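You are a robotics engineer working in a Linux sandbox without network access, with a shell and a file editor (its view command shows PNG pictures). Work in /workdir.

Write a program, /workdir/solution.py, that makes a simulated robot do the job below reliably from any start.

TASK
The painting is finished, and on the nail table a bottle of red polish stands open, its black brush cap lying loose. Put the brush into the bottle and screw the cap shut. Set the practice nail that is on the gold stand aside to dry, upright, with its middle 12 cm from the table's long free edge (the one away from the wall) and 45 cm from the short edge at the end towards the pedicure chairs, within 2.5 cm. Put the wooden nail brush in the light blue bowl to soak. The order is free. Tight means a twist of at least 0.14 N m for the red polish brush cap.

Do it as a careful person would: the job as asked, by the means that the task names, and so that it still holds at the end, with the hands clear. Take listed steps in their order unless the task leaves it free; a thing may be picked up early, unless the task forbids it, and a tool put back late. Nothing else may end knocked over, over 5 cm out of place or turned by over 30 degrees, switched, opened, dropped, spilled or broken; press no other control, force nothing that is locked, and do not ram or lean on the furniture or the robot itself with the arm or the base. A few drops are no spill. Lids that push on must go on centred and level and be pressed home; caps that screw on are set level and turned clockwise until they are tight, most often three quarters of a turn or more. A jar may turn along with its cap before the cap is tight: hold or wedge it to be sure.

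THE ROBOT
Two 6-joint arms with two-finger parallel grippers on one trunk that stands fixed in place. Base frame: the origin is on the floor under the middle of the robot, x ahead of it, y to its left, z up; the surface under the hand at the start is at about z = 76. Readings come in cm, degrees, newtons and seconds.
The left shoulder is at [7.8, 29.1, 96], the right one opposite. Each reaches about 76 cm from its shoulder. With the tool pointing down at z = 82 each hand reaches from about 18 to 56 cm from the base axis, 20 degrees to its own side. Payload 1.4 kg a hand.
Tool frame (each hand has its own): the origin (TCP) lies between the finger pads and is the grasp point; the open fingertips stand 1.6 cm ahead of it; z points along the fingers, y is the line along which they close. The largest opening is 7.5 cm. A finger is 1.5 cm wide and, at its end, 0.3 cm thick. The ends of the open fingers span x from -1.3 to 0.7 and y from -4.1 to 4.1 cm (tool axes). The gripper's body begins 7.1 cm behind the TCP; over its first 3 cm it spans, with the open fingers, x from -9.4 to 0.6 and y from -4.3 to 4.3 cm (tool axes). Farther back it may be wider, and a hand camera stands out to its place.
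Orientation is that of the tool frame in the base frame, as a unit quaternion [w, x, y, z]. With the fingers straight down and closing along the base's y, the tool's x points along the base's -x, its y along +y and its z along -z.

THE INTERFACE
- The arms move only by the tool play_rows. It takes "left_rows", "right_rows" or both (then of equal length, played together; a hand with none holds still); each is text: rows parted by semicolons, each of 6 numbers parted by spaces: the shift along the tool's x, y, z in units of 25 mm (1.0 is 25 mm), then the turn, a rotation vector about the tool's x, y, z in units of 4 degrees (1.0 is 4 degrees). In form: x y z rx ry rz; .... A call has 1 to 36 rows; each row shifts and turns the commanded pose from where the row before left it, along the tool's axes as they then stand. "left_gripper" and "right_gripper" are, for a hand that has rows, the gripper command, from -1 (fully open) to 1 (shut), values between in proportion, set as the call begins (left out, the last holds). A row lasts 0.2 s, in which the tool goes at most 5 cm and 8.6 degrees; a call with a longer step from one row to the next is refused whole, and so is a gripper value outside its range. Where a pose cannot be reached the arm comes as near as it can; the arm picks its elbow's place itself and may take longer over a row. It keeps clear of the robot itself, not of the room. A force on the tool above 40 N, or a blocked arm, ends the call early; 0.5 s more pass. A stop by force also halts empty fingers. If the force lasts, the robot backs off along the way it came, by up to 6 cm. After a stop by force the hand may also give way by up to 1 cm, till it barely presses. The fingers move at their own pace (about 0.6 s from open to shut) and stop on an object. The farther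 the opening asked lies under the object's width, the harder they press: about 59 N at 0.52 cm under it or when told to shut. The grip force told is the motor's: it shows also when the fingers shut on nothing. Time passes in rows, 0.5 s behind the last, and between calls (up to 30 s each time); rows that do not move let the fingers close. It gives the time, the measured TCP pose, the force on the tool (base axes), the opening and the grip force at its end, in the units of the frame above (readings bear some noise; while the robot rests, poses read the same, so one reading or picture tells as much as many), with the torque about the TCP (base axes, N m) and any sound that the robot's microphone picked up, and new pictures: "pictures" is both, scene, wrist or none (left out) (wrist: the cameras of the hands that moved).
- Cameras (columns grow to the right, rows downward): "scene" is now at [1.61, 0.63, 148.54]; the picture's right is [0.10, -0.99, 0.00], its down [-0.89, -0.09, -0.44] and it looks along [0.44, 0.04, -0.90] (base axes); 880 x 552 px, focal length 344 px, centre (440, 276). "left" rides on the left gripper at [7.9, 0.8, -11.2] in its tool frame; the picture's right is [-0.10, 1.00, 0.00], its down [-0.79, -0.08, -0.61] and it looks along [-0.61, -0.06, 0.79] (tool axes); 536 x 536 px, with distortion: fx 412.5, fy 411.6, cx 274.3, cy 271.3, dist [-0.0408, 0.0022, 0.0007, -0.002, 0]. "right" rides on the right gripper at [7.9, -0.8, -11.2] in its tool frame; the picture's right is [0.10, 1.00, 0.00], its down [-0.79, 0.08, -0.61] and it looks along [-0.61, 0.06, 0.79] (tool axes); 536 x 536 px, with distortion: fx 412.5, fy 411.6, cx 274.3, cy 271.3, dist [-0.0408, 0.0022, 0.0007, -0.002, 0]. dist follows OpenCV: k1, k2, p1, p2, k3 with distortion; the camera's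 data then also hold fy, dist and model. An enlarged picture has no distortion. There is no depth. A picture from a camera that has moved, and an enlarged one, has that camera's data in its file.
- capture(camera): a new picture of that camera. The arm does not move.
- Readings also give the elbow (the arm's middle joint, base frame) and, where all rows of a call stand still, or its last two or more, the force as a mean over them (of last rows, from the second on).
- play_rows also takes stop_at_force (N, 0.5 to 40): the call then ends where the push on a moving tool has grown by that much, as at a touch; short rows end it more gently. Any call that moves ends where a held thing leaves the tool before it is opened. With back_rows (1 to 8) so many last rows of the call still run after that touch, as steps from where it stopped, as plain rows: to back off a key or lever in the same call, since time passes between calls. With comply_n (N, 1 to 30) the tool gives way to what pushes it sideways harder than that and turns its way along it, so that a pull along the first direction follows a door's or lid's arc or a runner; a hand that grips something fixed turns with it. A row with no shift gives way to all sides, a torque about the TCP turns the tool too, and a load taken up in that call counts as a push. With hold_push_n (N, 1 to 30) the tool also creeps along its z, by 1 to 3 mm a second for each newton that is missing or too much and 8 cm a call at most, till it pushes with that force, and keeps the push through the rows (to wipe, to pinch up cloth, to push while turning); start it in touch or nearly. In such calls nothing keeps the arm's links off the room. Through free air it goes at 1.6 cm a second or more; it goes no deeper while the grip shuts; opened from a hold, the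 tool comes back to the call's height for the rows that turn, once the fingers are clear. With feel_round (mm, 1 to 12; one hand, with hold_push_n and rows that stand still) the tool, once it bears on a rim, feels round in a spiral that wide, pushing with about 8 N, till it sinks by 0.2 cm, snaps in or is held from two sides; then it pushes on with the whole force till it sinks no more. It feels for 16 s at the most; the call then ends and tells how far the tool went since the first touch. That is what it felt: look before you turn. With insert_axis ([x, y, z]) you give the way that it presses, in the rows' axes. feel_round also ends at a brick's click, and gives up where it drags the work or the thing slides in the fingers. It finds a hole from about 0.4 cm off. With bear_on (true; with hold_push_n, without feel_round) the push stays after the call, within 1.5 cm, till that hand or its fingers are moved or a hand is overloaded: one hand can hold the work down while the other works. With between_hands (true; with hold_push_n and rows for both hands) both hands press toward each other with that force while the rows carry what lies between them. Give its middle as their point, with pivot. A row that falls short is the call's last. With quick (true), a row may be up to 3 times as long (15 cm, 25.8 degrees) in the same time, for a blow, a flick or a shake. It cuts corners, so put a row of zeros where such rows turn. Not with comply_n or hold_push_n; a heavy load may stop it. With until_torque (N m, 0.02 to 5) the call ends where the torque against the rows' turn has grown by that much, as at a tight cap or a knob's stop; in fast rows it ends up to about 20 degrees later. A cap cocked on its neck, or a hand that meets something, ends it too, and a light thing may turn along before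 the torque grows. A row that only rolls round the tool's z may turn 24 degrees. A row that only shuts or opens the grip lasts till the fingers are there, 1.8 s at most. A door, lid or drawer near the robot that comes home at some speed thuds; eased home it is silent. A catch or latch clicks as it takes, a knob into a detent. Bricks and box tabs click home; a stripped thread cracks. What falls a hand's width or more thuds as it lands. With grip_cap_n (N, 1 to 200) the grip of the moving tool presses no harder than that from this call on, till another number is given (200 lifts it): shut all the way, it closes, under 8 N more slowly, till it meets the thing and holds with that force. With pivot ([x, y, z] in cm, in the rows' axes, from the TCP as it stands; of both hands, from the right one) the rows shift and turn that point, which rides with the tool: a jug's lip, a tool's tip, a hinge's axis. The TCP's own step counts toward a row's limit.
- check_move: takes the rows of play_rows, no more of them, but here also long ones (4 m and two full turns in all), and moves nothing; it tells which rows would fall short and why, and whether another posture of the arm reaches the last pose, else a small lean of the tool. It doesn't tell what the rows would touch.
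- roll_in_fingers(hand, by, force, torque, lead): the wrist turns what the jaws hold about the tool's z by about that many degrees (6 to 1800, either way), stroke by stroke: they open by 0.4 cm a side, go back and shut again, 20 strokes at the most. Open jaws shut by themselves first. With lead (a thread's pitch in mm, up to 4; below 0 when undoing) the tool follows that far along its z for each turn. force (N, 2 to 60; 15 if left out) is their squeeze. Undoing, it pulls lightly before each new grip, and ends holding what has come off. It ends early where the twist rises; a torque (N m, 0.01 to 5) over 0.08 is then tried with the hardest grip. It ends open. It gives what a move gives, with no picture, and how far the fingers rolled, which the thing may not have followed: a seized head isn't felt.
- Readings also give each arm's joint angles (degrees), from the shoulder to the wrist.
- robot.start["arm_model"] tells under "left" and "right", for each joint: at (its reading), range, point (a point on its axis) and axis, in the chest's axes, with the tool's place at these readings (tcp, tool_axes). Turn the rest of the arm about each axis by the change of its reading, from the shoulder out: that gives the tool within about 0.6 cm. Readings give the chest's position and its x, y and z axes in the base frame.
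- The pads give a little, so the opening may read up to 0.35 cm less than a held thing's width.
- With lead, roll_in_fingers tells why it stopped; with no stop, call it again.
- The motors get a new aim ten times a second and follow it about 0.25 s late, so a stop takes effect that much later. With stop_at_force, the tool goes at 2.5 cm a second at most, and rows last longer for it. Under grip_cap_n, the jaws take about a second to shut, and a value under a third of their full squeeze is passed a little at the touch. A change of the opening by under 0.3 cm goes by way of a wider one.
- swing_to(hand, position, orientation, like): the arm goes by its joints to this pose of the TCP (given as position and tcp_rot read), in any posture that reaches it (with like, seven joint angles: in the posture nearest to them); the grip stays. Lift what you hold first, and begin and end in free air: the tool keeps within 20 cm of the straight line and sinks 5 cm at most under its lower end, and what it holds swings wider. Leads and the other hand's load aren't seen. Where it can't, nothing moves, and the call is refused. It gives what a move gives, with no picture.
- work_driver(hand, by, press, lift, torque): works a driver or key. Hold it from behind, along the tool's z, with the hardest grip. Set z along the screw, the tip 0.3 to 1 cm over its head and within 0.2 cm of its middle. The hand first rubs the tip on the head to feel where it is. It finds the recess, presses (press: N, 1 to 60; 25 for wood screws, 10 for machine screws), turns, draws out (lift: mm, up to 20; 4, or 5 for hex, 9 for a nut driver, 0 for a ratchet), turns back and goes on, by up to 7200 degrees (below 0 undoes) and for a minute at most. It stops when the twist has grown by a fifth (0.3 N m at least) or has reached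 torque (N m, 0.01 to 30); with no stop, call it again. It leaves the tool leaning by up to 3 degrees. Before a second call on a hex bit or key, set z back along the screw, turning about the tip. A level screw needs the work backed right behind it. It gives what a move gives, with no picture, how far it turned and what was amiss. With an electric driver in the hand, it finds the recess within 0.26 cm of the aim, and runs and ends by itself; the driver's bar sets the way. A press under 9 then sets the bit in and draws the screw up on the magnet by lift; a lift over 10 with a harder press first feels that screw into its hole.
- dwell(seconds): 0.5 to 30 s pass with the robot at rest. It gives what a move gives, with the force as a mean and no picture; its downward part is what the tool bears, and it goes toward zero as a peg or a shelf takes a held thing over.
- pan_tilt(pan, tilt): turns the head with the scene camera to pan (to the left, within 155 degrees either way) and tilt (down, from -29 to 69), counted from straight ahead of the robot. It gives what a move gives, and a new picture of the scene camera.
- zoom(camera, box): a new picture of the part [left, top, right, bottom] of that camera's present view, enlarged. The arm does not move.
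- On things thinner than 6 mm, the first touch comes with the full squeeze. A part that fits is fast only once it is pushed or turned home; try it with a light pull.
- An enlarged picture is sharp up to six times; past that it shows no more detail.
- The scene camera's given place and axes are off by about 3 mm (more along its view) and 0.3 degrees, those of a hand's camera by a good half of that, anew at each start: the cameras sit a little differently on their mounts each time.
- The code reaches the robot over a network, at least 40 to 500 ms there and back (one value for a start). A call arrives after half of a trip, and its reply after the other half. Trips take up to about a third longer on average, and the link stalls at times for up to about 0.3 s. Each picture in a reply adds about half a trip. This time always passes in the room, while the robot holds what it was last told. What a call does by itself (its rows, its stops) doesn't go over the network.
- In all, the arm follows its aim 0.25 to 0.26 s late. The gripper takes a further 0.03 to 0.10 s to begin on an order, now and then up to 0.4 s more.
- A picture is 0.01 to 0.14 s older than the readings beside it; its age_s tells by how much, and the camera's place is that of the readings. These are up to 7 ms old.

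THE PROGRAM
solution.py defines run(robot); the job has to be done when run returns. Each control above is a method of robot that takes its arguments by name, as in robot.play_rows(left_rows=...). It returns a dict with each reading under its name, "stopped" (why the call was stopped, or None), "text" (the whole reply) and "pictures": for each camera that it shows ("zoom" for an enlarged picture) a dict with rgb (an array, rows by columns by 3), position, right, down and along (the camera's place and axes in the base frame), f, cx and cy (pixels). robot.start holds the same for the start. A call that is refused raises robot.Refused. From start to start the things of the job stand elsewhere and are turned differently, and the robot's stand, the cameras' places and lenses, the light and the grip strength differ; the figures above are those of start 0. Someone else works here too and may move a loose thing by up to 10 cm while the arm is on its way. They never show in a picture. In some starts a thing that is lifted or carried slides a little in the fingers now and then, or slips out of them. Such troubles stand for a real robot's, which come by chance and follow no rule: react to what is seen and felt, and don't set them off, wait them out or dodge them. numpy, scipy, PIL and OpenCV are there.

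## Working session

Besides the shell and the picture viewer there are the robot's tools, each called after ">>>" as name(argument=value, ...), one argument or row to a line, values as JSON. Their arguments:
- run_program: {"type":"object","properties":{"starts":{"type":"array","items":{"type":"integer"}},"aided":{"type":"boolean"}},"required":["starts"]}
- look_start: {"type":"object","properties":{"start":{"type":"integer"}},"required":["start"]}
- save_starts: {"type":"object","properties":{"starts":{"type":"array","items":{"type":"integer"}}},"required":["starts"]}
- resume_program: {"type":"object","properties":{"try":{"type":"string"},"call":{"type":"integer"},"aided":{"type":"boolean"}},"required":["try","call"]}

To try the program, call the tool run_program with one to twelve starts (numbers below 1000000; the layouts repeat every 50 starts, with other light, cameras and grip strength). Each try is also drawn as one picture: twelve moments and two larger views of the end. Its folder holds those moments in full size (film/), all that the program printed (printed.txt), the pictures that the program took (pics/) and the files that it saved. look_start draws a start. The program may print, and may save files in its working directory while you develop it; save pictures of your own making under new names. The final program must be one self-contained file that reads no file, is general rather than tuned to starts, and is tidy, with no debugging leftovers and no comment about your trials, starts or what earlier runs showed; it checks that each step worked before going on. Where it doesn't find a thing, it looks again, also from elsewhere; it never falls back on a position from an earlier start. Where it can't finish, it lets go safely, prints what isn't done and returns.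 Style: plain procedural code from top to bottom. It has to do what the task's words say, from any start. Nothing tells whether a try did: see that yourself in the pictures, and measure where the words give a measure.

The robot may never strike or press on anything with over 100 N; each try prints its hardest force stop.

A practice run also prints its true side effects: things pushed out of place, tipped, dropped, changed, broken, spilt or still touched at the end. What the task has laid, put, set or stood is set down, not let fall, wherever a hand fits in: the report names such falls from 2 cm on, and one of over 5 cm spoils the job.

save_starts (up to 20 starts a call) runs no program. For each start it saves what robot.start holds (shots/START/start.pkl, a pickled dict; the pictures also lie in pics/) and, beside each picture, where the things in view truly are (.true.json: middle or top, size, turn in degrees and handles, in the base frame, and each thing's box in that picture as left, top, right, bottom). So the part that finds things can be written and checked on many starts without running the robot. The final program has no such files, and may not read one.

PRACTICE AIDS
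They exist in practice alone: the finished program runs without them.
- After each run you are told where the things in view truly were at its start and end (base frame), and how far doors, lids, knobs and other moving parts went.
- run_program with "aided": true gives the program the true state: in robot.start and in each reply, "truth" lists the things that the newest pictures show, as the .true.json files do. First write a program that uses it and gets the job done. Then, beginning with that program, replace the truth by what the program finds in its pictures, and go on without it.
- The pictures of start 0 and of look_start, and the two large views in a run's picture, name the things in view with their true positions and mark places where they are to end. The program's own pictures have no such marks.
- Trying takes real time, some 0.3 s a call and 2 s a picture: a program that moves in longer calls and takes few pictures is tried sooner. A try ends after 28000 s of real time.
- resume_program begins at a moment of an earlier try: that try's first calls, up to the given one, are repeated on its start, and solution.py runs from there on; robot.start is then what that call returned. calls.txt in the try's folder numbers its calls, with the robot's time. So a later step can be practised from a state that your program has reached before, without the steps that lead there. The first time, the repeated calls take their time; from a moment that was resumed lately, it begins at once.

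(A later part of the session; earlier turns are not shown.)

```bash
cd /workdir; cat src/a_head.py src/b_hand.py
```

```text
"""Screw the red polish shut, put the nail brush to soak and set the practice nail aside to dry.

The work goes in stages. Before each one the things are found anew in the pictures, which also shows
whether the last stage worked. The arms' readings are only roughly true, so each hand is steered by
comparing the spots of polish that its camera sees on the table with those that the scene camera sees.
"""
import itertools

import cv2
import numpy as np
from scipy import ndimage
from scipy.optimize import least_squares
from scipy.spatial.transform import Rotation

# Lengths are in cm and angles in degrees, in the base frame unless said otherwise.
TABLE_Z, TOP_THICKNESS = 76.0, 2.5
UP = np.array([0.0, 0.0, 1.0])
SIDE = {"left": 1, "right": -1}
OTHER = {"left": "right", "right": "left"}

JOINT_LOW = np.array([-148.0, -88, 2, -88, 2, -118])
JOINT_HIGH = np.array([173.0, 118, 175, 88, 178, 118])
JOINT_STICK = np.array([0.28, 0.55, 0.45, 0.28, 0.28, 0.25])  # how far friction holds a joint back
BACKLASH = 0.15  # how far the arm trails the first motor, whose gear bears no weight
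UPPER_ARM, FOREARM, FOREARM_BEND, WRIST, HAND, CRANK = 26.4, 25.22, 13.76, 7.4, 16.64, 4.41


# ---------------------------------------------------------------- geometry

def unit(v):
    return v / np.linalg.norm(v, axis=-1, keepdims=True)


def turn(vector):
    """Rotation matrix of a rotation vector."""
    return Rotation.from_rotvec(np.radians(vector)).as_matrix()


def turn_between(first, second):
    """Rotation vector, in the first pose's axes, that leads to the second pose."""
    return np.degrees(Rotation.from_matrix(first[:3, :3].T @ second[:3, :3]).as_rotvec())


def heading(angle):
    a = np.radians(angle)
    return np.stack([np.cos(a), np.sin(a), np.zeros_like(a)], -1)


def bearing(v):
    return np.degrees(np.arctan2(v[..., 1], v[..., 0]))


def wrap(angle):
    return (angle + 180) % 360 - 180


def pose_at(position, axes):
    """Poses are 4 by 4 matrices; most of what follows takes whole stacks of them."""
    pose = np.zeros(np.broadcast_shapes(np.shape(position)[:-1], np.shape(axes)[:-2]) + (4, 4))
    pose[..., :3, :3], pose[..., :3, 3], pose[..., 3, 3] = axes, position, 1
    return pose


def origin(pose):
    return pose[..., :3, 3]


def shifted(pose, shift):
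    return pose_at(origin(pose) + shift, pose[..., :3, :3])


def raised(pose, height):
    return shifted(pose, np.multiply.outer(height, UP))


def spun(pose, angles):
    """The pose turned about the vertical through its origin."""
    return pose_at(origin(pose), turn(np.multiply.outer(angles, UP)) @ pose[..., :3, :3])


def nudged(pose, error):
    """The pose shifted by an error's first three numbers and turned by its last three."""
    return pose_at(origin(pose) + error[..., :3], turn(error[..., 3:]) @ pose[..., :3, :3])


def placed(points, pose):
    return points @ np.swapaxes(pose[..., :3, :3], -1, -2) + origin(pose)[..., None, :]


def distance(first, second):
    """Distance along the table."""
    return np.linalg.norm(first[..., :2] - second[..., :2], axis=-1)


# ---------------------------------------------------------------- the arms' build

def tool_axes(yaw, lean, roll=0.0):
    """Fingers down with the camera behind, then leant to point towards yaw and rolled sideways."""
    yaw, lean, roll = np.broadcast_arrays(yaw, lean, roll)
    angles = np.stack([yaw, roll, 180 - lean], -1).astype(float)
    return Rotation.from_euler("ZXY", angles, degrees=True).as_matrix()


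def shoulder(hand):
    return np.array([6.0, 30.0 * SIDE[hand], 96.0])


def forward(hand, joints):
    """The tool's pose, and a point and the axis of each joint, as the motors read them."""
    side, q = SIDE[hand], np.radians(joints).T[..., None]
    out, across = heading(-side * joints[..., 0]), heading(90 - side * joints[..., 0])
    pitches = [q[1], q[1] + q[2] - np.radians(FOREARM_BEND), q[1:4].sum(0), q[1:4].sum(0) + np.pi / 2]
    upper, fore, link, back = [np.sin(a) * out + np.cos(a) * UP for a in pitches]
    links = np.stack([0 * out, 2 * out, UPPER_ARM * upper, FOREARM * fore, WRIST * link, 0 * out], -2)
    points = shoulder(hand) + np.cumsum(links, -2)
    z = np.sin(q[4]) * link - side * np.cos(q[4]) * across
    x = np.cos(q[5]) * back - side * np.sin(q[5]) * np.cross(z, back)
    hinges = np.stack([0 * out - side * UP, across, across, across, -side * back, -side * z], -2)
    return pose_at(points[..., 5, :] + HAND * z + CRANK * x, np.stack([x, np.cross(z, x), z], -1)), points, hinges


def inverse(hand, pose):
    """Joint angles for a pose of the tool, and how many degrees the tightest joint has to spare."""
    side, x, z = SIDE[hand], pose[..., :3, 0], pose[..., :3, 2]
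    wrist = origin(pose) - HAND * z - CRANK * x - shoulder(hand)
    azimuth = bearing(wrist)
    out = heading(azimuth)
    pitch = np.arctan2((z * out).sum(-1), z[..., 2]) % (2 * np.pi)
    sway = np.arcsin(np.clip((z * heading(azimuth + 90)).sum(-1), -1, 1))
    ahead = np.hypot(wrist[..., 0], wrist[..., 1]) - 2 - WRIST * np.sin(pitch)
    above = wrist[..., 2] - WRIST * np.cos(pitch)
    a, b = UPPER_ARM, FOREARM
    slack = a + b - np.hypot(ahead, above)
    span = a + b - np.maximum(slack, 0.2)
    lift = np.arctan2(ahead, above) - np.arccos(np.clip((a * a + span ** 2 - b * b) / (2 * a * span), -1, 1))
    elbow = np.arccos(np.clip((span ** 2 - a * a - b * b) / (2 * a * b), -1, 1)) + np.radians(FOREARM_BEND)
    back = np.cos(pitch)[..., None] * out - np.sin(pitch)[..., None] * UP
    spin = np.arctan2((np.cross(back, x) * z).sum(-1), (back * x).sum(-1))
    joints = np.degrees(np.stack([-side * np.radians(azimuth), lift, elbow, pitch - lift - elbow,
                                  np.pi / 2 + side * sway, -side * spin], -1))
    return joints, np.minimum(np.minimum(joints - JOINT_LOW, JOINT_HIGH - joints).min(-1), 5 * slack - 3)


# ---------------------------------------------------------------- pictures

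def camera_axes(picture):
    return np.stack([picture["right"], picture["down"], picture["along"]], 1)


def project(picture, points):
    local = (np.asarray(points, float) - picture["position"]) @ camera_axes(picture)
    depth = np.maximum(local[..., 2], 1e-3)
    x, y = np.clip(local[..., 0] / depth, -9, 9), np.clip(local[..., 1] / depth, -9, 9)
    if "dist" in picture:
        k1, k2, p1, p2 = picture["dist"][:4]
        r = np.minimum(x * x + y * y, 2)
        gain = 1 + k1 * r + k2 * r * r
        x, y = (x * gain + 2 * p1 * x * y + p2 * (r + 2 * x * x),
                y * gain + 2 * p2 * x * y + p1 * (r + 2 * y * y))
    return np.stack([picture["cx"] + picture["f"] * x, picture["cy"] + picture.get("fy", picture["f"]) * y], -1)


def sight_lines(picture, pixels):
    lens = np.array([[picture["f"], 0, picture["cx"]], [0, picture.get("fy", picture["f"]), picture["cy"]], [0, 0, 1]])
    flat = cv2.undistortPoints(np.asarray(pixels, float).reshape(-1, 1, 2), lens,
                               np.asarray(picture.get("dist", np.zeros(5)), float)).reshape(-1, 2)
    return unit(np.c_[flat, np.ones(len(flat))] @ camera_axes(picture).T)


def on_table(picture, pixels, height=0.0):
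    """Where the pixels' sight lines meet the level at this height over the table."""
    lines = sight_lines(picture, pixels)
    reach = (picture["position"][2] - TABLE_Z - height) / np.maximum(-lines[:, 2], 0.05)
    return picture["position"] + lines * reach[:, None]


def in_frame(picture, pixels, border=1):
    rows, columns = picture["rgb"].shape[:2]
    return ((pixels > border) & (pixels < np.array([columns, rows]) - 1 - border)).all(-1)


def grid_points(corner, shape, scale):
    rows, columns = np.indices(shape) / scale
    return np.stack([corner[0] + rows, corner[1] + columns, np.full(shape, TABLE_Z)], -1)


def top_view(picture, corner, shape, scale):
    """The picture laid onto the table's level (rows along x, columns along y), and where it covers it."""
    pixels = project(picture, grid_points(corner, shape, scale)).astype(np.float32)
    seen = in_frame(picture, pixels)
    return cv2.remap(picture["rgb"], pixels, None, cv2.INTER_LINEAR) * seen[..., None], seen


def find_spots(picture, farthest):
    """Spots of polish on the table: x, y, size and two colour ratios of each."""
    rows, columns = picture["rgb"].shape[:2]
    lines = sight_lines(picture, [[u, v] for u in np.linspace(0, columns, 5) for v in np.linspace(0, rows, 5)])
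    reach = np.minimum((picture["position"][2] - TABLE_Z) / np.maximum(-lines[:, 2], 0.3), farthest)
    cover = (picture["position"] + lines * reach[:, None])[:, :2]
    corner, scale, half = cover.min(0), 10, 11
    view, _ = top_view(picture, corner, tuple((np.ptp(cover, axis=0) * scale).astype(int) + 1), scale)
    ground = cv2.medianBlur(view, 27).astype(np.float32) + 2
    ratio = (cv2.GaussianBlur(view.astype(np.float32), (0, 0), 0.8) + 2) / ground
    count, labels, stats, middles = cv2.connectedComponentsWithStats((ratio[..., 1] < 0.88).astype(np.uint8))
    offsets = np.mgrid[-half:half + 1, -half:half + 1] / scale
    radii = np.hypot(*offsets)
    spots = []
    for label in range(1, count):
        radius = np.sqrt(stats[label, 4] / np.pi) / scale
        column, row = np.round(middles[label]).astype(int)
        window = np.s_[max(row - half, 0):row + half + 1, max(column - half, 0):column + half + 1]
        own = labels[window] == label
        if not 0.13 < radius < 0.7 or own.shape != radii.shape or own.sum() < 5 or ground[row, column, 1] < 50:
            continue
        dark = 1 - ratio[window][..., 1]
        rim = ratio[window][(radii > radius + 0.2) & (radii < radius + 0.45)]
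        weight = np.maximum(dark - 0.3 * dark[own].max(), 1e-6) * own
        weight /= weight.sum()
        colour = 1 - (ratio[window] * weight[..., None]).sum((0, 1))
        narrow, wide = np.linalg.eigvalsh(np.cov(offsets[:, own], aweights=weight[own]))
        if dark[own].max() > 0.18 and wide < 3 * narrow and colour[1] - colour[0] > 0.06 \
                and np.percentile(abs(rim - 1), 95) < 0.12:
            place = corner + np.array([row, column]) / scale + (offsets * weight).sum((1, 2))
            size = np.sqrt(max(dark[radii < radius + 0.2].sum(), 1)) / scale
            spots.append([*place, size, colour[0] / colour[1], colour[2] / colour[1]])
    return np.array(spots).reshape(-1, 5)


def enlarge(world, camera, picture, point, times):
    """An enlarged picture round a point; the picture tells how that camera stands now."""
    size = np.array(picture["rgb"].shape[1::-1], float)
    half = size / times / 2
    middle = np.clip(project(picture, point), half, size - half)
    box = [int(round(v)) for v in np.r_[middle - half, middle + half]]
    return world["robot"].zoom(camera=camera, box=box)["pictures"]["zoom"]


# ---------------------------------------------------------------- where the hands truly are

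def motor_angles(world, hand):
    return np.delete(np.array(world["reply"][hand + "_joint angles"], float), 2)


def read_joints(world, hand):
    return np.r_[world[hand]["swing"], motor_angles(world, hand)[1:]]


def read_pose(world, hand):
    w, x, y, z = world["reply"][hand + "_tcp_rot"]
    return pose_at(world["reply"][hand + "_position"], Rotation.from_quat([x, y, z, w]).as_matrix())


def opening(world, hand):
    return world["reply"][hand + "_grip_width"]


def error_basis(hand, joints):
    """Shift and turn of the tool for a typical amount of each fault that an arm may have.

    The first six faults stand for whatever holds only near the present posture."""
    pose, points, hinges = forward(hand, joints)
    tcp, z = origin(pose)[..., None, :], pose[..., :3, 2]
    point, hinge = np.moveaxis(points, -2, 0), np.moveaxis(hinges, -2, 0)
    base = np.broadcast_to(np.eye(3), pose[..., :3, :3].shape)

    def about(axes, pivots):
        return np.concatenate([np.radians(np.cross(axes, tcp - pivots)), axes], -1)

    def mount(axes, pivot, shift, twist):
        slides = np.concatenate([axes, 0 * axes], -1)
        return np.concatenate([shift * slides, twist * about(axes, pivot[..., None, :])], -2)

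    weights = [(1, 15, (point[1] + point[2]) / 2), (2, 10, (point[2] + point[3]) / 2), (2, 5, point[3]),
               (3, 4.5, point[4]), (4, 7, point[4] + 7 * z)]
    torque = sum(newtons / 100 * (np.arange(6) <= link) * (np.cross(UP, at[..., None, :] - points) * hinges).sum(-1)
                 for link, newtons, at in weights)
    by_joint = about(hinges, points)
    return np.swapaxes(np.concatenate([
        mount(base, origin(pose), 0.1, 0.15),
        by_joint * 0.7,
        (by_joint * (torque * [0, 0.1, 0.1, 0.5, 0.5, 0])[..., None])[..., 1:5, :],
        (by_joint * 0.15 * np.tanh(torque / 0.05)[..., None])[..., 3:5, :],
        mount(np.stack([hinge[4], np.cross(z, hinge[4]), z], -2), point[4] + HAND * z, 0.4, 3.0),
        mount(np.stack([hinge[4], hinge[3], np.cross(hinge[4], hinge[3])], -2), point[4], 0.8, 2.0),
        mount(np.swapaxes(pose[..., :3, :3], -1, -2), origin(pose), 0.2, 0.3),
        mount(base, np.array([45, 0, TABLE_Z]), 0.5, 0.3)], -2), -1, -2)


def pose_error(world, hand, joints):
    return error_basis(hand, joints) @ world[hand]["faults"]


def present_error(world, hand):
    """How far the tool now is from its read pose, by the arm's faults and its backlash."""
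    joints = read_joints(world, hand)
    trail = SIDE[hand] * (motor_angles(world, hand)[0] - joints[0]) * UP
    lever = origin(read_pose(world, hand)) - shoulder(hand)
    return pose_error(world, hand, joints) + np.r_[np.radians(np.cross(trail, lever)), trail]


def true_pose(world, hand):
    return nudged(read_pose(world, hand), present_error(world, hand))


def joints_for(world, hand, pose):
    """The joint readings at which the tool truly has this pose, and what the joints have to spare."""
    joints, spare = inverse(hand, pose)
    for _ in range(2):
        joints, spare = inverse(hand, nudged(pose, -pose_error(world, hand, joints)))
    return joints, spare


def displaced(picture, read, error):
    """A hand camera's picture, taken at this read pose, with its place corrected by the tool's error."""
    camera = nudged(read, error) @ np.linalg.inv(read) @ pose_at(picture["position"], camera_axes(picture))
    return {**picture, **dict(zip(("right", "down", "along", "position"), camera[:3].T))}


def match_spots(spots, slopes, spread, known):
    """The likeliest pairing of spots in a picture with the known ones, and its log-likelihood."""
    unlike = (np.log(spots[:, None, 2] / known[None, :, 2]) / 0.2) ** 2 \
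        + (((spots[:, None, 3:] - known[None, :, 3:]) / 0.15) ** 2).sum(-1)

    def rate(shift, doubt):
        blur = slopes @ doubt @ slopes.transpose(0, 2, 1) + np.eye(2) * 0.12 ** 2
        gap = known[None, :, :2] - (spots[:, :2] + slopes @ shift)[:, None]
        far = np.einsum("nmi,nij,nmj->nm", gap, np.linalg.inv(blur), gap)
        return 4.4 - 0.5 * (far + unlike + np.log(np.linalg.det(blur))[:, None]), blur, gap

    first = rate(np.zeros(6), spread)[0]
    best = (0.0, [], np.zeros(6))
    for seed in np.argsort(-first.ravel())[:20]:
        shift, doubt, pairs, total = np.zeros(6), spread, [], 0.0
        while True:
            gain, blur, gap = rate(shift, doubt)
            for i, j in pairs:
                gain[i], gain[:, j] = -1, -1
            i, j = np.unravel_index(gain.argmax() if pairs else seed, gain.shape)
            if gain[i, j] < (0 if pairs else -12):
                break
            blend = doubt @ slopes[i].T @ np.linalg.inv(blur[i])
            shift, doubt = shift + blend @ gap[i, j], doubt - blend @ slopes[i] @ doubt
            pairs, total = pairs + [(i, j)], total + gain[i, j]
        if total > best[0]:
            best = (total, pairs, shift)
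    return best


def hand_look(world, hand):
    """Take a picture with a hand's camera and learn the arm's faults from the spots in it."""
    arm = world[hand]
    picture = world["robot"].capture(camera=hand)["pictures"][hand]
    read = read_pose(world, hand)
    basis = error_basis(hand, read_joints(world, hand))
    error, spread = present_error(world, hand), basis @ arm["doubt"] @ basis.T
    guess = displaced(picture, read, error)
    spots = find_spots(guess, 55)
    if len(spots) < 2 or len(world["spots"]) < 2:
        return guess
    pixels = project(guess, np.c_[spots[:, :2], np.full(len(spots), TABLE_Z)])

    def places(shift):
        return on_table(displaced(picture, read, error + shift), pixels)[:, :2]

    slopes = np.stack([(places(0.1 * step) - spots[:, :2]) / 0.1 for step in np.eye(6)], -1)
    likelihood, pairs, shift = match_spots(spots, slopes, 2 * spread, world["spots"])
    if likelihood < 8:
        return guess
    seen, known = np.array(pairs).T
    stiffness = np.linalg.inv(spread)
    root = np.linalg.cholesky(stiffness).T
    fit = least_squares(lambda s: np.r_[(places(s)[seen] - world["spots"][known, :2]).ravel() / 0.04, root @ s],
                        shift, loss="soft_l1", f_scale=2)
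    blend = arm["doubt"] @ basis.T @ stiffness
    left = np.linalg.inv(fit.jac[:-6].T @ fit.jac[:-6] + stiffness)
    arm["faults"] = arm["faults"] + blend @ fit.x
    arm["doubt"] = arm["doubt"] - blend @ (spread - left) @ blend.T
    note("look", hand, len(spots), len(pairs), likelihood, fit.x, error + fit.x)  # DEBUG
    return displaced(picture, read, error + fit.x)


# ---------------------------------------------------------------- moving

def trailing(angle, leader, slack):
    return np.clip(angle, leader - slack, leader + slack)


def take_reply(world, hand, reply):
    """Keep a reply's readings; what was learnt for the last posture fades as the arm leaves it."""
    arm, before = world[hand], read_joints(world, hand)
    world["reply"] = reply
    arm["swing"] = trailing(arm["swing"], motor_angles(world, hand)[0], BACKLASH)
    kept = np.ones(len(arm["faults"]))
    kept[:6] = 0.95 * np.exp(-abs(read_joints(world, hand) - before).max() / 40)
    arm["faults"] = kept * arm["faults"]
    arm["doubt"] = arm["doubt"] * np.outer(kept, kept) + np.diag(1 - kept ** 2)


def play(world, hand, aims, **options):
    """Send the motors through these joint angles."""
    arm = world[hand]
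    aims = np.vstack([arm["aim"], aims])
    poses = forward(hand, aims)[0]
    rows = []
    for start, end, aim in zip(poses, poses[1:], aims[1:]):
        arm["swing"] = trailing(arm["swing"], aim[0], 4 * BACKLASH)
        shift, twist = origin(end) - origin(start), turn_between(start, end)
        parts = int(max(np.linalg.norm(shift) / 4.8, np.linalg.norm(twist) / 8.3)) + 1
        for part in range(parts):
            row = np.r_[shift @ start[:3, :3] @ turn(twist * part / parts) / 2.5, twist / 4] / parts
            rows.append(" ".join("%.5f" % value for value in row))
    for first in range(0, len(rows), 36):
        reply = world["robot"].play_rows(**{hand + "_rows": ";".join(rows[first:first + 36])}, **options)
        take_reply(world, hand, reply)
        if reply["stopped"] or "out of reach" in reply["text"]:
            note("STOP", hand, reply["stopped"], [l for l in reply["text"].split("\n") if "reach" in l], read_joints(world, hand))  # DEBUG
            arm.update(aim=read_joints(world, hand), drag=np.zeros(6), stopped=True)
            reason = (reply["stopped"] or "out of reach").split(";")[0]
            raise RuntimeError("the %s arm stopped short (%s)" % (hand, reason))
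    arm["aim"] = aims[-1]


def restate_aim(world, hand):
    """A stop leaves the motors' aim unsure; in free air, give it anew as a whole pose."""
    pose = forward(hand, world[hand]["aim"])[0]
    world[hand]["stopped"] = False
    rotation = np.roll(Rotation.from_matrix(pose[:3, :3]).as_quat(), 1)
    reply = world["robot"].swing_to(hand=hand, position=origin(pose).tolist(), orientation=rotation.tolist())
    take_reply(world, hand, reply)


def drive(world, hand, path, touching=False):
    """Lead the joints along a path of readings, aiming ahead by what friction and weight hold them back.

    Both are learnt from where the joints come to rest, unless the tool may be touching something."""
    arm, joints = world[hand], read_joints(world, hand)
    aims = []
    for goal in np.clip(path, JOINT_LOW + 1, JOINT_HIGH - 1):
        arm["drag"] = np.clip(arm["drag"] + (goal - joints) / 0.1, -1, 1)
        aims.append(np.clip(goal + arm["sag"] + arm["stick"] * arm["drag"], JOINT_LOW + 0.3, JOINT_HIGH - 0.3))
        joints = goal
    play(world, hand, aims)
    short = joints - read_joints(world, hand)
    note("   drive", hand, arm["drag"], short, arm["sag"], arm["stick"], level=3)  # DEBUG
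    trace(world, hand, touching, path)  # DEBUG
    if not touching:
        short = np.clip(short, -0.7, 0.7)
        arm["sag"] = np.clip(arm["sag"] + 0.6 * short, -3, 3)
        arm["stick"] = np.clip(arm["stick"] + 0.3 * short * arm["drag"], 0.2 * JOINT_STICK, 2 * JOINT_STICK)


def line(start, end, step):
    """Poses along the straight way between two poses, step cm or twice as many degrees apart."""
    shift, twist = origin(end) - origin(start), turn_between(start, end)
    count = int(max(np.linalg.norm(shift), np.linalg.norm(twist) / 2) / step) + 1
    shares = np.arange(1, count + 1)[:, None] / count
    return pose_at(origin(start) + shares * shift, start[:3, :3] @ turn(shares * twist))


def move(world, hand, pose, step=1.5, touching=False):
    """Go straight to a pose; gives by how much the tool ends off it."""
    drive(world, hand, joints_for(world, hand, line(true_pose(world, hand), pose, step))[0], touching)
    note("  move", hand, origin(pose), origin(true_pose(world, hand)) - origin(pose), level=2)  # DEBUG
    return origin(true_pose(world, hand)) - origin(pose)


def settle(world, hand, pose, within=0.15):
    """Go to a pose in free air, and correct the tool until it truly stands there."""
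    for _ in range(4):
        miss = np.linalg.norm(move(world, hand, pose))
        if miss < within:
            return
    if miss > 1:
        raise RuntimeError("the %s hand does not get to its place" % hand)


def set_fingers(world, hand, width, force=200):
    command = float(np.clip(1 - 2 * width / 7.5, -1, 1))
    play(world, hand, [world[hand]["aim"]] * 4, grip_cap_n=force, **{hand + "_gripper": command})
    return opening(world, hand)
```

```bash
cd /workdir; cat src/g_work.py src/z_run.py; cat dev/t_depth2.py; cat dev/e_capon.py
```

```text
# ---------------------------------------------------------------- taking and setting down

LOW = 2.0  # a load is carried at this height where nothing is in its way
EMPTY = 0.6  # fingers that shut farther than this hold nothing


def pick_up(world, hand, name, source, grasp):
    hold, pose = HOLDS[name], source @ grasp
    travel(world, hand, pose, HIGH)
    set_fingers(world, hand, hold["opening"])
    watch(world, hand)
    move(world, hand, raised(pose, 4.5))
    shift = find_again(world, watch(world, hand), name)
    pose, source = shifted(pose, shift), shifted(source, shift)
    settle(world, hand, raised(pose, 4), 0.4)
    settle(world, hand, raised(pose, 1.2), 0.25)
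    beyond = 0.55 if name == "stand" else TOUCH  # its foot is so flat that the fingertips have to meet the table
    if np.linalg.norm(move(world, hand, raised(pose, -beyond), 0.5, touching=True)) > beyond + 0.7:
        raise RuntimeError("the fingers do not get down round the " + name)
    del world["things"][name]
    width = set_fingers(world, hand, 0, hold["squeeze"])
    note(" grip", name, width, origin(true_pose(world, hand)) - origin(pose), world["reply"][hand + "_contact_force"])  # DEBUG
    if not hold["widths"][0] < width < hold["widths"][1]:
        set_fingers(world, hand, hold["opening"])
        raise RuntimeError("the fingers have not got hold of the " + name)
    world[hand]["load"] = {"name": name, "pose": np.linalg.inv(grasp), "source": source, "sliding": False, "tries": 0}


def check_load(world, hand):
    name = world[hand]["load"]["name"]
    if opening(world, hand) < EMPTY:
        raise RuntimeError("the %s has slipped out of the fingers" % name)


def tool_for(world, hand, target):
    """The pose of the tool that gives its load the target pose."""
    return target @ np.linalg.inv(world[hand]["load"]["pose"])


def release(world, hand):
    name = world[hand]["load"]["name"]
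    set_fingers(world, hand, min(HOLDS[name]["opening"], LEAVING))
    world[hand]["load"] = None
    move(world, hand, raised(true_pose(world, hand), 5), 1.0)


def set_down(world, hand, target, floor=LOW, beyond=TOUCH):
    pose = tool_for(world, hand, target)
    travel(world, hand, pose, floor)
    check_load(world, hand)
    watch(world, hand)
    settle(world, hand, raised(pose, 1.5), 0.3)
    for height in np.linspace(0.9, -beyond, 3):
        if move(world, hand, raised(pose, height), 0.4, touching=True)[2] > 0.8:
            break  # a load that has slid down in the fingers arrives early
    note(" down", origin(true_pose(world, hand)) - origin(raised(pose, -beyond)), height)  # DEBUG
    release(world, hand)


def ease_aside(world, name, hand, source, grasp, step):
    """Slide a thing a little way along the table; only the open bottle may be moved more than once."""
    pick_up(world, hand, name, source, grasp)
    world[hand]["load"]["sliding"] = True
    world["eased"] |= {name} - {"bottle"}
    goal = shifted(true_pose(world, hand), step - TOUCH * UP)
    miss = move(world, hand, goal, 0.3, touching=True)
    move(world, hand, shifted(goal, -miss * [1, 1, 0]), 0.3, touching=True)
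    note(" eased", name, miss, origin(true_pose(world, hand)) - origin(goal), truth_of(world, hand, name if name in NM else "bottle"))  # DEBUG
    release(world, hand)


def carry(world, name, targets, into=None):
    """Take a thing a stage on its way; gives hand and target if it is now held for the last one."""
    room = plan_room(world, name)
    if room:
        ease_aside(world, *room)
        return None, None
    hand, source, grasp, target, final = plan_carry(world, name, targets, into)
    pick_up(world, hand, name, source, grasp)
    if final:
        return hand, target
    set_down(world, hand, target)
    return None, None


def put_away(world, hand):
    """Set a hand's load down on a place that is seen to be free, or back where it came from."""
    load = world[hand]["load"]
    name, before, clutter = load["name"], world["things"], world["clutter"]
    travel(world, hand, true_pose(world, hand), LOW)
    world["things"] = {}
    view = look_over(world)
    world["things"].pop(name, None)
    draw_map(world, [view])
    here = origin(true_pose(world, hand))
    spots = free_spots(world, free_space(world), here, here, 6, 40)[0]
    world["things"], world["clutter"] = {**before, **world["things"]}, clutter
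    space = free_space(world)
    stops = np.concatenate([[load["source"]], *[spun(resting_pose(name, *spot[:2]), TURNS) for spot in spots]])
    costs = pose_costs(world, hand, tool_for(world, hand, stops), LEAVING, space)
    costs[0] = 0 if clearance(space, placed(skin_points(name), stops[0])) > 0.3 and costs[0] < 20 else 50
    set_down(world, hand, stops[(costs + 0.1 * distance(origin(stops), here)).argmin()])


def let_go(world):
    """After a setback, free both hands of what they still hold.

    What has slipped from a low hand is on the table already, even if the fingers have caught it again."""
    if world["holder"]:
        part_hands(world)
    for hand in SIDE:
        load = world[hand]["load"]
        if load:
            slipped = "left the tool" in (world["reply"]["stopped"] or "")
            take_reply(world, hand, world["robot"].dwell(seconds=1))
            height = origin(true_pose(world, hand) @ load["pose"])[2] - origin(load["source"])[2]
            opened = opening(world, hand) > HOLDS[load["name"]]["widths"][1]
            load["tries"] += 1
            if opening(world, hand) < EMPTY and not load["sliding"]:
                world[hand]["load"] = None
            elif opened or load["sliding"] or (slipped and height < LOW + 1.5) or load["tries"] > 3:
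                release(world, hand)
            else:
                put_away(world, hand)


# ---------------------------------------------------------------- putting the cap on

CAP_RIM = NECK_TOP - CAP_SEAT  # this far over its seat the cap meets the neck's rim
TIP_RIM = CAP_RIM + STEM_LENGTH  # and this far over it the brush's tip does
PUSH = 0.9  # how far the tool is sent beyond the seat to try it


def seating(world, hand, foot, axes):
    """The pose of the tool at which its cap, with these axes, sits on the bottle."""
    return tool_for(world, hand, pose_at(foot + CAP_SEAT * UP, axes))


def measure_cap(world, hand):
    """Find how the cap lies in the fingers. How it has swung shows in where its near rim cuts off the stem."""
    tool, load = read_pose(world, hand), world[hand]["load"]
    cap = tool @ load["pose"]
    wide = world["robot"].capture(camera=hand)["pictures"][hand]
    picture = tinted(world, hand, enlarge(world, hand, wide, origin(cap), 1.8))
    rim = 1.05 * heading(bearing((picture["position"] - origin(cap)) @ cap[:3, :3]))
    parts = [("black", CAP_BODY), ("reddish", rim + rings((0.11, 0), (0.11, -0.2))),
             ("reddish", rings((0.12, -0.6), (0.12, -1.7))), ("reddish", rings((0.17, -3.0), (0.17, -STEM_LENGTH)))]

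    def pose_of(numbers):
        return tool @ nudged(np.eye(4), numbers) @ load["pose"]

    numbers, _ = fit_outline([picture], parts, pose_of, np.zeros(6), [0.5, 0.3, 0.5, 8, 10, 8],
                             (1.0, 0.6, 0.3, 0.2, 0.12, 0.08, 0.06))
    keep("cap%d" % world["reply"]["time_s"], (displaced(picture, tool, present_error(world, hand)), true_pose(world, hand), load["pose"], truth_of(world, hand, "cap")))  # DEBUG
    load["pose"] = nudged(np.eye(4), numbers) @ load["pose"]
    note(" in hand", numbers, _[0], "tilt", np.degrees(np.arccos((true_pose(world, hand) @ load["pose"])[2, 2])), "low", placed(hand_points(hand, 2.2), seating(world, hand, np.zeros(3), np.eye(3)))[:, 2].min(), truth_of(world, hand, "cap"))  # DEBUG
    if placed(hand_points(hand, 2.2), seating(world, hand, np.zeros(3), np.eye(3)))[:, 2].min() < 0.5:
        raise RuntimeError("the cap has swung so far in the fingers that the hand would meet the table")


def sight_bottle(world, hand, foot):
    """The middle of the bottle's foot, corrected by a hand's side view of it, and whether it was seen there."""
    close = enlarge(world, hand, hand_look(world, hand), foot + 1.5 * UP, 2.8)
    picture = tinted(world, hand, displaced(close, read_pose(world, hand), present_error(world, hand)))
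    found, shares = fit_outline([picture], [("reddish", POLISH_BODY)], lambda point: pose_at(point, np.eye(3)), foot,
                                [0.3, 0.3, 0.3], (0.8, 0.5, 0.3, 0.2, 0.12, 0.08))
    note(" sight", found - foot, shares[0], origin(true_pose(world, hand)) - found)  # DEBUG
    keep("sight%d" % world["reply"]["time_s"], (picture, true_pose(world, hand), world[hand]["load"], foot, truth_of(world, hand, "cap", "bottle")))  # DEBUG
    seen = shares[0, 0] > 0.25 and np.linalg.norm(found - foot) < 1.2
    return foot + seen * (found - foot) * [1, 1, 0.6], seen  # the glass blurs the polish's top and bottom


def dab(world, hand, pose, rim, depth, slack, most):
    """Dab the cap down here and there round its seat until it sinks by depth past the height of rim.

    Gives the place where it did, or None. The camera tells sideways places better than near and far."""
    offsets = grid_points([-0.75, -0.75], (61, 61), 40).reshape(-1, 3) * [1, 1, 0]
    sideways = offsets @ pose[:3, 1]
    chance = np.exp(-(offsets ** 2).sum(1) / (2 * (0.12 + slack) ** 2) - sideways ** 2 / (2 * 0.15 ** 2))
    bias, felt = np.zeros(3), rim

    def go(offset, height):
        move(world, hand, shifted(pose, offset - bias + height * UP), 0.2, touching=True)
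        return origin(true_pose(world, hand)) - origin(pose)

    for count in range(most):
        offset = offsets[ndimage.gaussian_filter(chance.reshape(61, 61), 25 * slack).argmax()]
        go(offset, felt + 0.8)
        above = go(offset, felt + 0.3)
        bias[2] += np.clip(above[2] - felt - 0.3, -0.15, 0.15)
        below = go(offset, felt - 0.35)
        if below[2] < felt - 0.1 or count == 0:
            below = go(offset, felt - 0.8)
        if 0.28 < felt - below[2] < depth:
            below = go(offset, felt - depth - 0.6)
        note("  dab", count, offset[:2], above, below, miss_of(world, hand, pose), level=1 if below[2] < felt - 0.28 or count == 0 else 2)  # DEBUG
        if below[2] < felt - depth:
            return below * [1, 1, 0]
        if below[2] > rim + 0.6:
            break
        met = (above + below) / 2
        felt, bias = (felt + below[2]) / 2, bias + 0.5 * (met - offset) * [1, 1, 0]
        chance *= 1 - 0.8 * np.exp(-(distance(offsets, met) / slack) ** 4)
    return None


def line_up(world, hand, foot, axes):
    """Bring the cap before the bottle, sight both, and lift the brush over the neck; gives the bottle's foot."""
    pose = seating(world, hand, foot, axes)
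    outlooks = shifted(pose, (TIP_RIM - 1) * UP - np.outer([5, 3.5, 2.5], heading(bearing(pose[:3, 2]))))
    free = np.isfinite(pose_costs(world, hand, outlooks, 2.2, free_space(world)))
    outlook = outlooks[free.argmax()] if free.any() else raised(pose, TIP_RIM + 1)
    travel(world, hand, outlook, LOW)
    check_load(world, hand)
    watch(world, hand)
    move(world, hand, outlook)
    foot = sight_bottle(world, hand, foot)[0]
    travel(world, hand, raised(seating(world, hand, foot, axes), TIP_RIM + 1.2), NECK_TOP + 1.2)
    measure_cap(world, hand)
    check_places(world, scene_look(world))
    return foot


def lower_cap(world, hand, foot, axes):
    """Feel the brush into the neck, then the cap onto it; tells whether it sits there and bears a push."""
    offset = dab(world, hand, seating(world, hand, foot, axes), TIP_RIM, 0.7, 0.2, 12)
    if offset is None:
        return False
    for most in (5, 10, 30):
        miss = move(world, hand, shifted(seating(world, hand, foot, axes), offset / 2 + 1.4 * UP), 0.25, touching=True)
        note(" entered", miss)  # DEBUG
        foot, seen = sight_bottle(world, hand, foot)
        seat = seating(world, hand, foot, axes)
        if not seen or miss[2] > 0.85 or distance(origin(seat), origin(true_pose(world, hand))) > 0.8:
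            return False
        sunk = dab(world, hand, seat, CAP_RIM, 0.28, 0.1, most)
        if sunk is not None:
            miss = move(world, hand, shifted(seat, sunk - PUSH * UP), 0.2, touching=True)
            note(" pushed", miss, miss_of(world, hand, seat))  # DEBUG
            move(world, hand, raised(true_pose(world, hand), -TOUCH), 0.2, touching=True)
            return miss[2] > PUSH / 2
    return False


def bottle_hangs_on(world, hand):
    """Whether the hand's camera sees the bottle's polish right under the lifted cap."""
    picture = tinted(world, hand, hand_look(world, hand))
    body = placed(POLISH_BODY - CAP_SEAT * UP, true_pose(world, hand) @ world[hand]["load"]["pose"])
    note(" hangs on", (paint(picture, "reddish")[silhouette(picture, [body])] > 0).mean())  # DEBUG
    return (paint(picture, "reddish")[silhouette(picture, [body])] > 0).mean() > 0.3


def put_cap_on(world, hand, seat):
    """Set the held cap on the bottle. If in doubt, lift it: one that has caught the thread takes the bottle along."""
    travel(world, hand, true_pose(world, hand), LOW)
    check_load(world, hand)
    measure_cap(world, hand)
    axes = seat[:3, :3]
    foot = line_up(world, hand, origin(seat) - CAP_SEAT * UP, axes)
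    height = true_pose(world, hand)[2, 3]
    if not lower_cap(world, hand, foot, axes):
        pose = true_pose(world, hand)
        move(world, hand, raised(pose, height - pose[2, 3]), 0.5, touching=True)
        if not bottle_hangs_on(world, hand):
            raise RuntimeError("the cap does not go down on the bottle")
        move(world, hand, raised(seating(world, hand, foot, axes), -TOUCH), 0.4, touching=True)
    world.update(seated=True, turned=0, tight=False)
    release(world, hand)


# ---------------------------------------------------------------- screwing it shut

YAWS = np.arange(0.0, 360, 10)
THREAD, EARLY = 360, 240  # degrees from seated to shut: the usual, and too few
FIRM = 0.55  # N m: well over the twist that counts as tight, as the joints' friction blurs the reading


def tip_grip(foot, yaws, lean, height, back=0.0):
    """The pose with the fingertips round the bottle's axis at this height, or drawn back from there."""
    axes = tool_axes(yaws, lean)
    return pose_at(foot + height * UP - (0.8 + back) * axes[..., 2], axes)


def holding(foot, yaws):
    return tip_grip(foot, yaws, -41, 2.3)


def turning(foot, yaws, back=0.0):
    """With the same yaw, the turning hand comes from the side opposite the holding one."""
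    return tip_grip(foot, yaws, 65, 6.6, back)


def plan_screwing(world):
    """The best place for the bottle, the hand that holds it, that hand's yaw, and a stroke's first and last."""
    space = free_space(world, "capped bottle")
    here = np.r_[world["things"]["capped bottle"][:2], TABLE_Z]
    feet = np.vstack([here, free_spots(world, space, here, here, 4.5, 150)[0]])[:, None]
    trouble = 5.0 * (distance(feet, here) > 0) + 0.05 * distance(feet, here)
    plans = []
    for holder, turner in OTHER.items():
        hold = pose_costs(world, holder, holding(feet, YAWS), HOLDS["capped bottle"]["opening"], space)
        twist = np.maximum(*[pose_costs(world, turner, turning(feet, YAWS, back), 3.6, space) for back in (0, 5)])
        for first, last in ((3, -3), (3, -1), (2, -2), (1, -3)):
            steps = np.arange(first, last - 1, -1)
            costs = trouble + hold + np.max([np.roll(twist, -step, 1) for step in steps], 0) + 12 / (first - last)
            spot, yaw = np.unravel_index(costs.argmin(), costs.shape)
            plans.append((costs.min(), feet[spot, 0], holder, *(YAWS[yaw] + [0, 10 * first, 10 * last])))
    cost, *plan = min(plans, key=lambda found: found[0])
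    note("screwing", cost, *plan)  # DEBUG
    if np.isinf(cost):
        raise RuntimeError("there is no place where both hands get at the bottle")
    return plan


def twist_between(world, holder):
    """The twist that the hands bear against each other."""
    return (world["reply"][OTHER[holder] + "_ft_torque"][2] - world["reply"][holder + "_ft_torque"][2]) / 2


def leave_cap(world, hand):
    """Take the strain off the joints, then open the fingers."""
    if opening(world, hand) < 3:
        play(world, hand, [read_joints(world, hand) + world[hand]["sag"]] * 2)
        set_fingers(world, hand, 3.6)


def stroke(world, foot, first, last):
    """Grip the cap anew and turn it from one yaw to the other; tells whether the twist rose on the way."""
    holder, turner = world["holder"], OTHER[world["holder"]]
    leave_cap(world, turner)
    settle(world, turner, turning(foot, first), 0.2)
    if not 1.4 < set_fingers(world, turner, 0) < 2.5:
        raise RuntimeError("the fingers have not got hold of the cap")
    slack = max(twist_between(world, holder), 0)
    step = np.sign(last - first) * (10 if world["turned"] + first - last < THREAD - 30 else 2.5)
    state(world, turner, "grip %.2f" % slack, turning(foot, first)); world["tw"] = [slack]; world.setdefault("rel0", world["rel"][0])  # DEBUG
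    for yaw in np.arange(first, last, step):
        poses = turning(foot - TOUCH * UP, yaw + step * np.arange(1, 4) / 3)
        drive(world, turner, joints_for(world, turner, poses)[0], touching=True)
        world["turned"] -= step
        world["tw"].append(twist_between(world, holder)); world["tw"][-1] > FIRM and state(world, turner, "tw %.2f" % world["tw"][-1], turning(foot, yaw))  # DEBUG
        if twist_between(world, holder) - slack > FIRM:
            note(" firm", world["turned"], np.array(world["tw"]), world["rel0"], world["rel"][0])  # DEBUG
            return True
    note(" stroke", world["turned"], np.array(world["tw"]), level=2)  # DEBUG
    return False


def held_foot(world):
    holder = world["holder"]
    return np.r_[origin(true_pose(world, holder) @ world[holder]["load"]["pose"])[:2], TABLE_Z]


def part_hands(world):
    """Take the turning hand off the cap, then the holding one off the bottle."""
    holder, turner = world["holder"], OTHER[world["holder"]]
    if distance(origin(true_pose(world, turner)), held_foot(world)) < 3.5:
        leave_cap(world, turner)
        pose = true_pose(world, turner)
        move(world, turner, shifted(pose, -5 * pose[:3, 2]), 1.0)
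    set_fingers(world, holder, HOLDS["capped bottle"]["opening"])
    world["holder"] = None
    release(world, holder)


def screw_cap(world, foot, holder, yaw, first, last):
    """Hold the bottle on the table with one hand, and turn the cap with the other until it is tight."""
    turner = OTHER[holder]
    pick_up(world, holder, "capped bottle", pose_at(foot, np.eye(3)), holding(np.zeros(3), yaw))
    world["holder"] = holder
    ready = turning(held_foot(world), first, 5)
    travel(world, turner, ready, HIGH)
    set_fingers(world, turner, 3.6)
    watch(world, turner)
    settle(world, turner, ready, 0.4)
    mismatch = sight_bottle(world, turner, held_foot(world))[0] - held_foot(world)
    for least in (EARLY, 0):
        while not stroke(world, held_foot(world) + mismatch, first, last):
            if world["turned"] > 3 * THREAD:
                world["turned"] = 0
                raise RuntimeError("the cap does not get tight")
        if world["turned"] >= least:
            break
        while world["turned"] > -30:  # it binds early, as a cocked cap does: back it off and start the thread anew
            stroke(world, held_foot(world) + mismatch, last, first)
        world["turned"] = 0
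    print("The cap is tight after %d degrees, at %.2f N m." % (world["turned"], twist_between(world, holder)))
    world["tight"] = True
    part_hands(world)


def polish_shut(world):
    return world["tight"] and "capped bottle" in world["things"] and world["home"] is None


def shift_bottle(world, place):
    hand, target = carry(world, "capped bottle", spun(resting_pose("bottle", *place[:2]), TURNS))
    if hand:
        set_down(world, hand, target)
    return hand is not None


def shut_polish(world):
    """Do the next stage: cap on, bottle to where both hands get at it, cap tight, bottle back."""
    place = world["things"].get("capped bottle")
    if place is None:
        need(world, "bottle", "cap")
        seats = spun(raised(resting_pose("bottle", *world["things"]["bottle"]), CAP_SEAT), TURNS)
        hand, seat = carry(world, "cap", seats, "bottle")
        if hand:
            put_cap_on(world, hand, seat)
    elif world["tight"]:
        if shift_bottle(world, world["home"]):
            world["home"] = None
    else:
        foot, *grips = plan_screwing(world)
        if distance(foot, place) == 0:
            screw_cap(world, foot, *grips)
        else:
            if world["home"] is None:
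                world["home"] = place
            shift_bottle(world, foot)


# ---------------------------------------------------------------- the nail brush and the practice nail

def need(world, *names):
    for name in names:
        if name not in world["things"]:
            raise RuntimeError("the %s is not found" % name)


def brush_soaks(world):
    things = world["things"]
    return {"brush", "bowl"} <= things.keys() and distance(things["brush"], things["bowl"]) < 5


def soak_brush(world):
    need(world, "brush", "bowl")
    hand, target = carry(world, "brush", spun(raised(resting_pose("bowl", *world["things"]["bowl"]), 1.7), TURNS))
    if hand:
        set_down(world, hand, target, 7.5, 0.4)


def nail_dries(world):
    return "stand" in world["things"] and distance(world["things"]["stand"], drying_place(world)) < 1


def dry_nail(world):
    need(world, "stand")
    place, bottle = drying_place(world), world["things"].get("capped bottle")
    if bottle is not None and distance(bottle, place) < 4.5:
        for spot in free_spots(world, free_space(world), bottle, bottle, 6, 1)[0]:
            shift_bottle(world, spot)
        return
    hand, target = carry(world, "stand", spun(resting_pose("stand", *place), TURNS))
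    if hand:
        set_down(world, hand, target)


# ---------------------------------------------------------------- the whole job

MOST_STAGES, MOST_SETBACKS = 45, 9  # in all, and in one job
JOBS = {
    "screwing the red polish shut": (polish_shut, shut_polish),
    "putting the nail brush in the bowl": (brush_soaks, soak_brush),
    "setting the practice nail aside": (nail_dries, dry_nail),
}


def new_world(robot):
    world = {"robot": robot, "reply": robot.start, "spots": np.zeros((0, 5)), "tints": {}, "table": None,
             "things": {}, "last seen": {}, "clutter": np.zeros(MAP_SHAPE), "eased": set(), "doubted": [],
             "holder": None, "seated": False, "turned": 0, "tight": False, "home": None}
    for hand in SIDE:
        joints = motor_angles(world, hand)
        count = error_basis(hand, joints).shape[1]
        world[hand] = {"aim": joints, "swing": joints[0], "drag": np.zeros(6), "sag": np.zeros(6),
                       "stick": JOINT_STICK, "faults": np.zeros(count), "doubt": np.eye(count), "load": None,
                       "stopped": False, "mishaps": []}
    return world


def run(robot):
    world = new_world(robot)
    setbacks = dict.fromkeys([*JOBS, "looking round"], 0)
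    undone = list(JOBS)
    for stage in itertools.count():
        job = "looking round"
        if setbacks[job] > MOST_SETBACKS:
            break
        try:
            let_go(world)
            if world["table"] is None:
                find_table(world)
            survey(world)
            for hand in SIDE:
                if not world[hand]["faults"].any():
                    look_from_hand(world, hand)
            save_world(world)  # DEBUG
            undone = [name for name, (done, _) in JOBS.items() if not done(world)]
            job = min(undone, key=lambda name: setbacks[name] // 2, default=None)
            if job is None or setbacks[job] > MOST_SETBACKS or stage >= MOST_STAGES:
                break
            JOBS[job][1](world)
        except (RuntimeError, ValueError, robot.Refused) as setback:
            note("SETBACK", world["reply"]["time_s"], setback)  # DEBUG
            print("Setback in %s: %s." % (job, setback))
            setbacks[job] += 1
            for hand in SIDE:
                world[hand]["mishaps"].append(true_pose(world, hand))
    note("END", truth_of(world, "scene", "bottle", "cap"))  # DEBUG
    print("Not done: %s." % "; ".join(undone) if undone else "All three jobs are done.")
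exec(open('dev/load.py').read())
import sys, re
from multiprocessing import Pool
num=lambda s:int(re.findall(r'(\d+)\.pkl',s)[0])
def ld(f):
    x=pickle.load(open(f,'rb')); x[0]['colours']=x[0]['colours'].astype(np.float32); return x
def capfit(picture,tool,held,L,lee,cols):
    cap=tool@held
    rim = 1.05 * heading(bearing((picture["position"] - origin(cap)) @ cap[:3, :3]))
    parts = [(c, CAP_BODY) for c in cols]+[ ("reddish", rim + rings((0.11, 0), (0.11, -0.2))),("reddish", rings((0.12, -0.6), (0.12, -1.7))), ("reddish", rings((0.17, 0.1-L), (0.17, -L)))]
    n,s=fit_outline([picture], parts, lambda n: tool@nudged(np.eye(4),n)@held, np.zeros(6), lee,(1.0, 0.6, 0.3, 0.2, 0.12, 0.08, 0.06))
    return nudged(np.eye(4),n)@held
CV=[(3.13,[.5,.3,.5,8,10,8],['black']),(3.13,[.5,.3,.5,8,10,8],['black','dark']),(3.13,[.15,.3,.15,8,10,8],['black']),(3.13,[.3,.3,.08,8,10,8],['black'])]
PV=[([.3,.3,.3],.6),([1,1,.3],.6),([1,1,.1],1),([.3,.3,.1],1),([.15,.15,.3],.6)]
def one(d):
    caps=sorted(glob.glob(d+'/cap*.pkl'),key=num)[:2]; C=[ld(f) for f in caps]
    helds=[]; tl=[]
    for v in CV:
        h=C[0][2]; t=[]
        for p,tool,_,tr in C:
            h=capfit(p,tool,h,*v); t.append(np.degrees(np.arccos((tool@h)[2,2]))-tr[0][4])
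        helds.append(h); tl.append(t)
    out=[]
    for f in sorted(glob.glob(d+'/sight*.pkl'),key=num)[:2]:
        p,tool,load,foot,tr=ld(f)
        fw=heading(bearing(tool[:3,2])); ax=np.stack([fw,np.cross(UP,fw),UP])
        rel=np.array(tr[0][:3])-tr[1][:3]+[0,0,2.43]
        row=[]
        for lee,k in PV:
            found,sh=fit_outline([p], [("reddish", POLISH_BODY)], lambda point: pose_at(point, np.eye(3)), foot,lee, (0.8, 0.5, 0.3, 0.2, 0.12, 0.08))
            found=foot+(found-foot)*[1,1,k]
            row.append([ax@(rel-(placed(np.array([[0,0,.23]]),tool@h)[0]-found)) for h in helds])
        out.append(row)
    return np.array(out),tl
if __name__=='__main__':
    D=[d for r in sys.argv[1:] for d in sorted(glob.glob('runs/%s_*'%r))]
    with Pool(8) as p: R=p.map(one,D)
    E=np.array([r[0] for r in R]); T=np.array([r[1] for r in R])
    for c,v in enumerate(CV):
        print(v,'tilt err',T[:,c].mean(0),T[:,c].std(0))
        for k,pv in enumerate(PV): print('   ',pv,'outlook',E[:,0,k,c].mean(0),E[:,0,k,c].std(0),'entered',E[:,1,k,c].mean(0),E[:,1,k,c].std(0))


def plan_screwing(world):
    note("END", truth_of(world, "scene", "bottle", "cap"))
    raise SystemExit
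_run = run
def run(robot):
    global MOST_SETBACKS
    MOST_SETBACKS = 1
    for k in list(JOBS)[1:]: del JOBS[k]
    try: _run(robot)
    except SystemExit: print('cap on')
```

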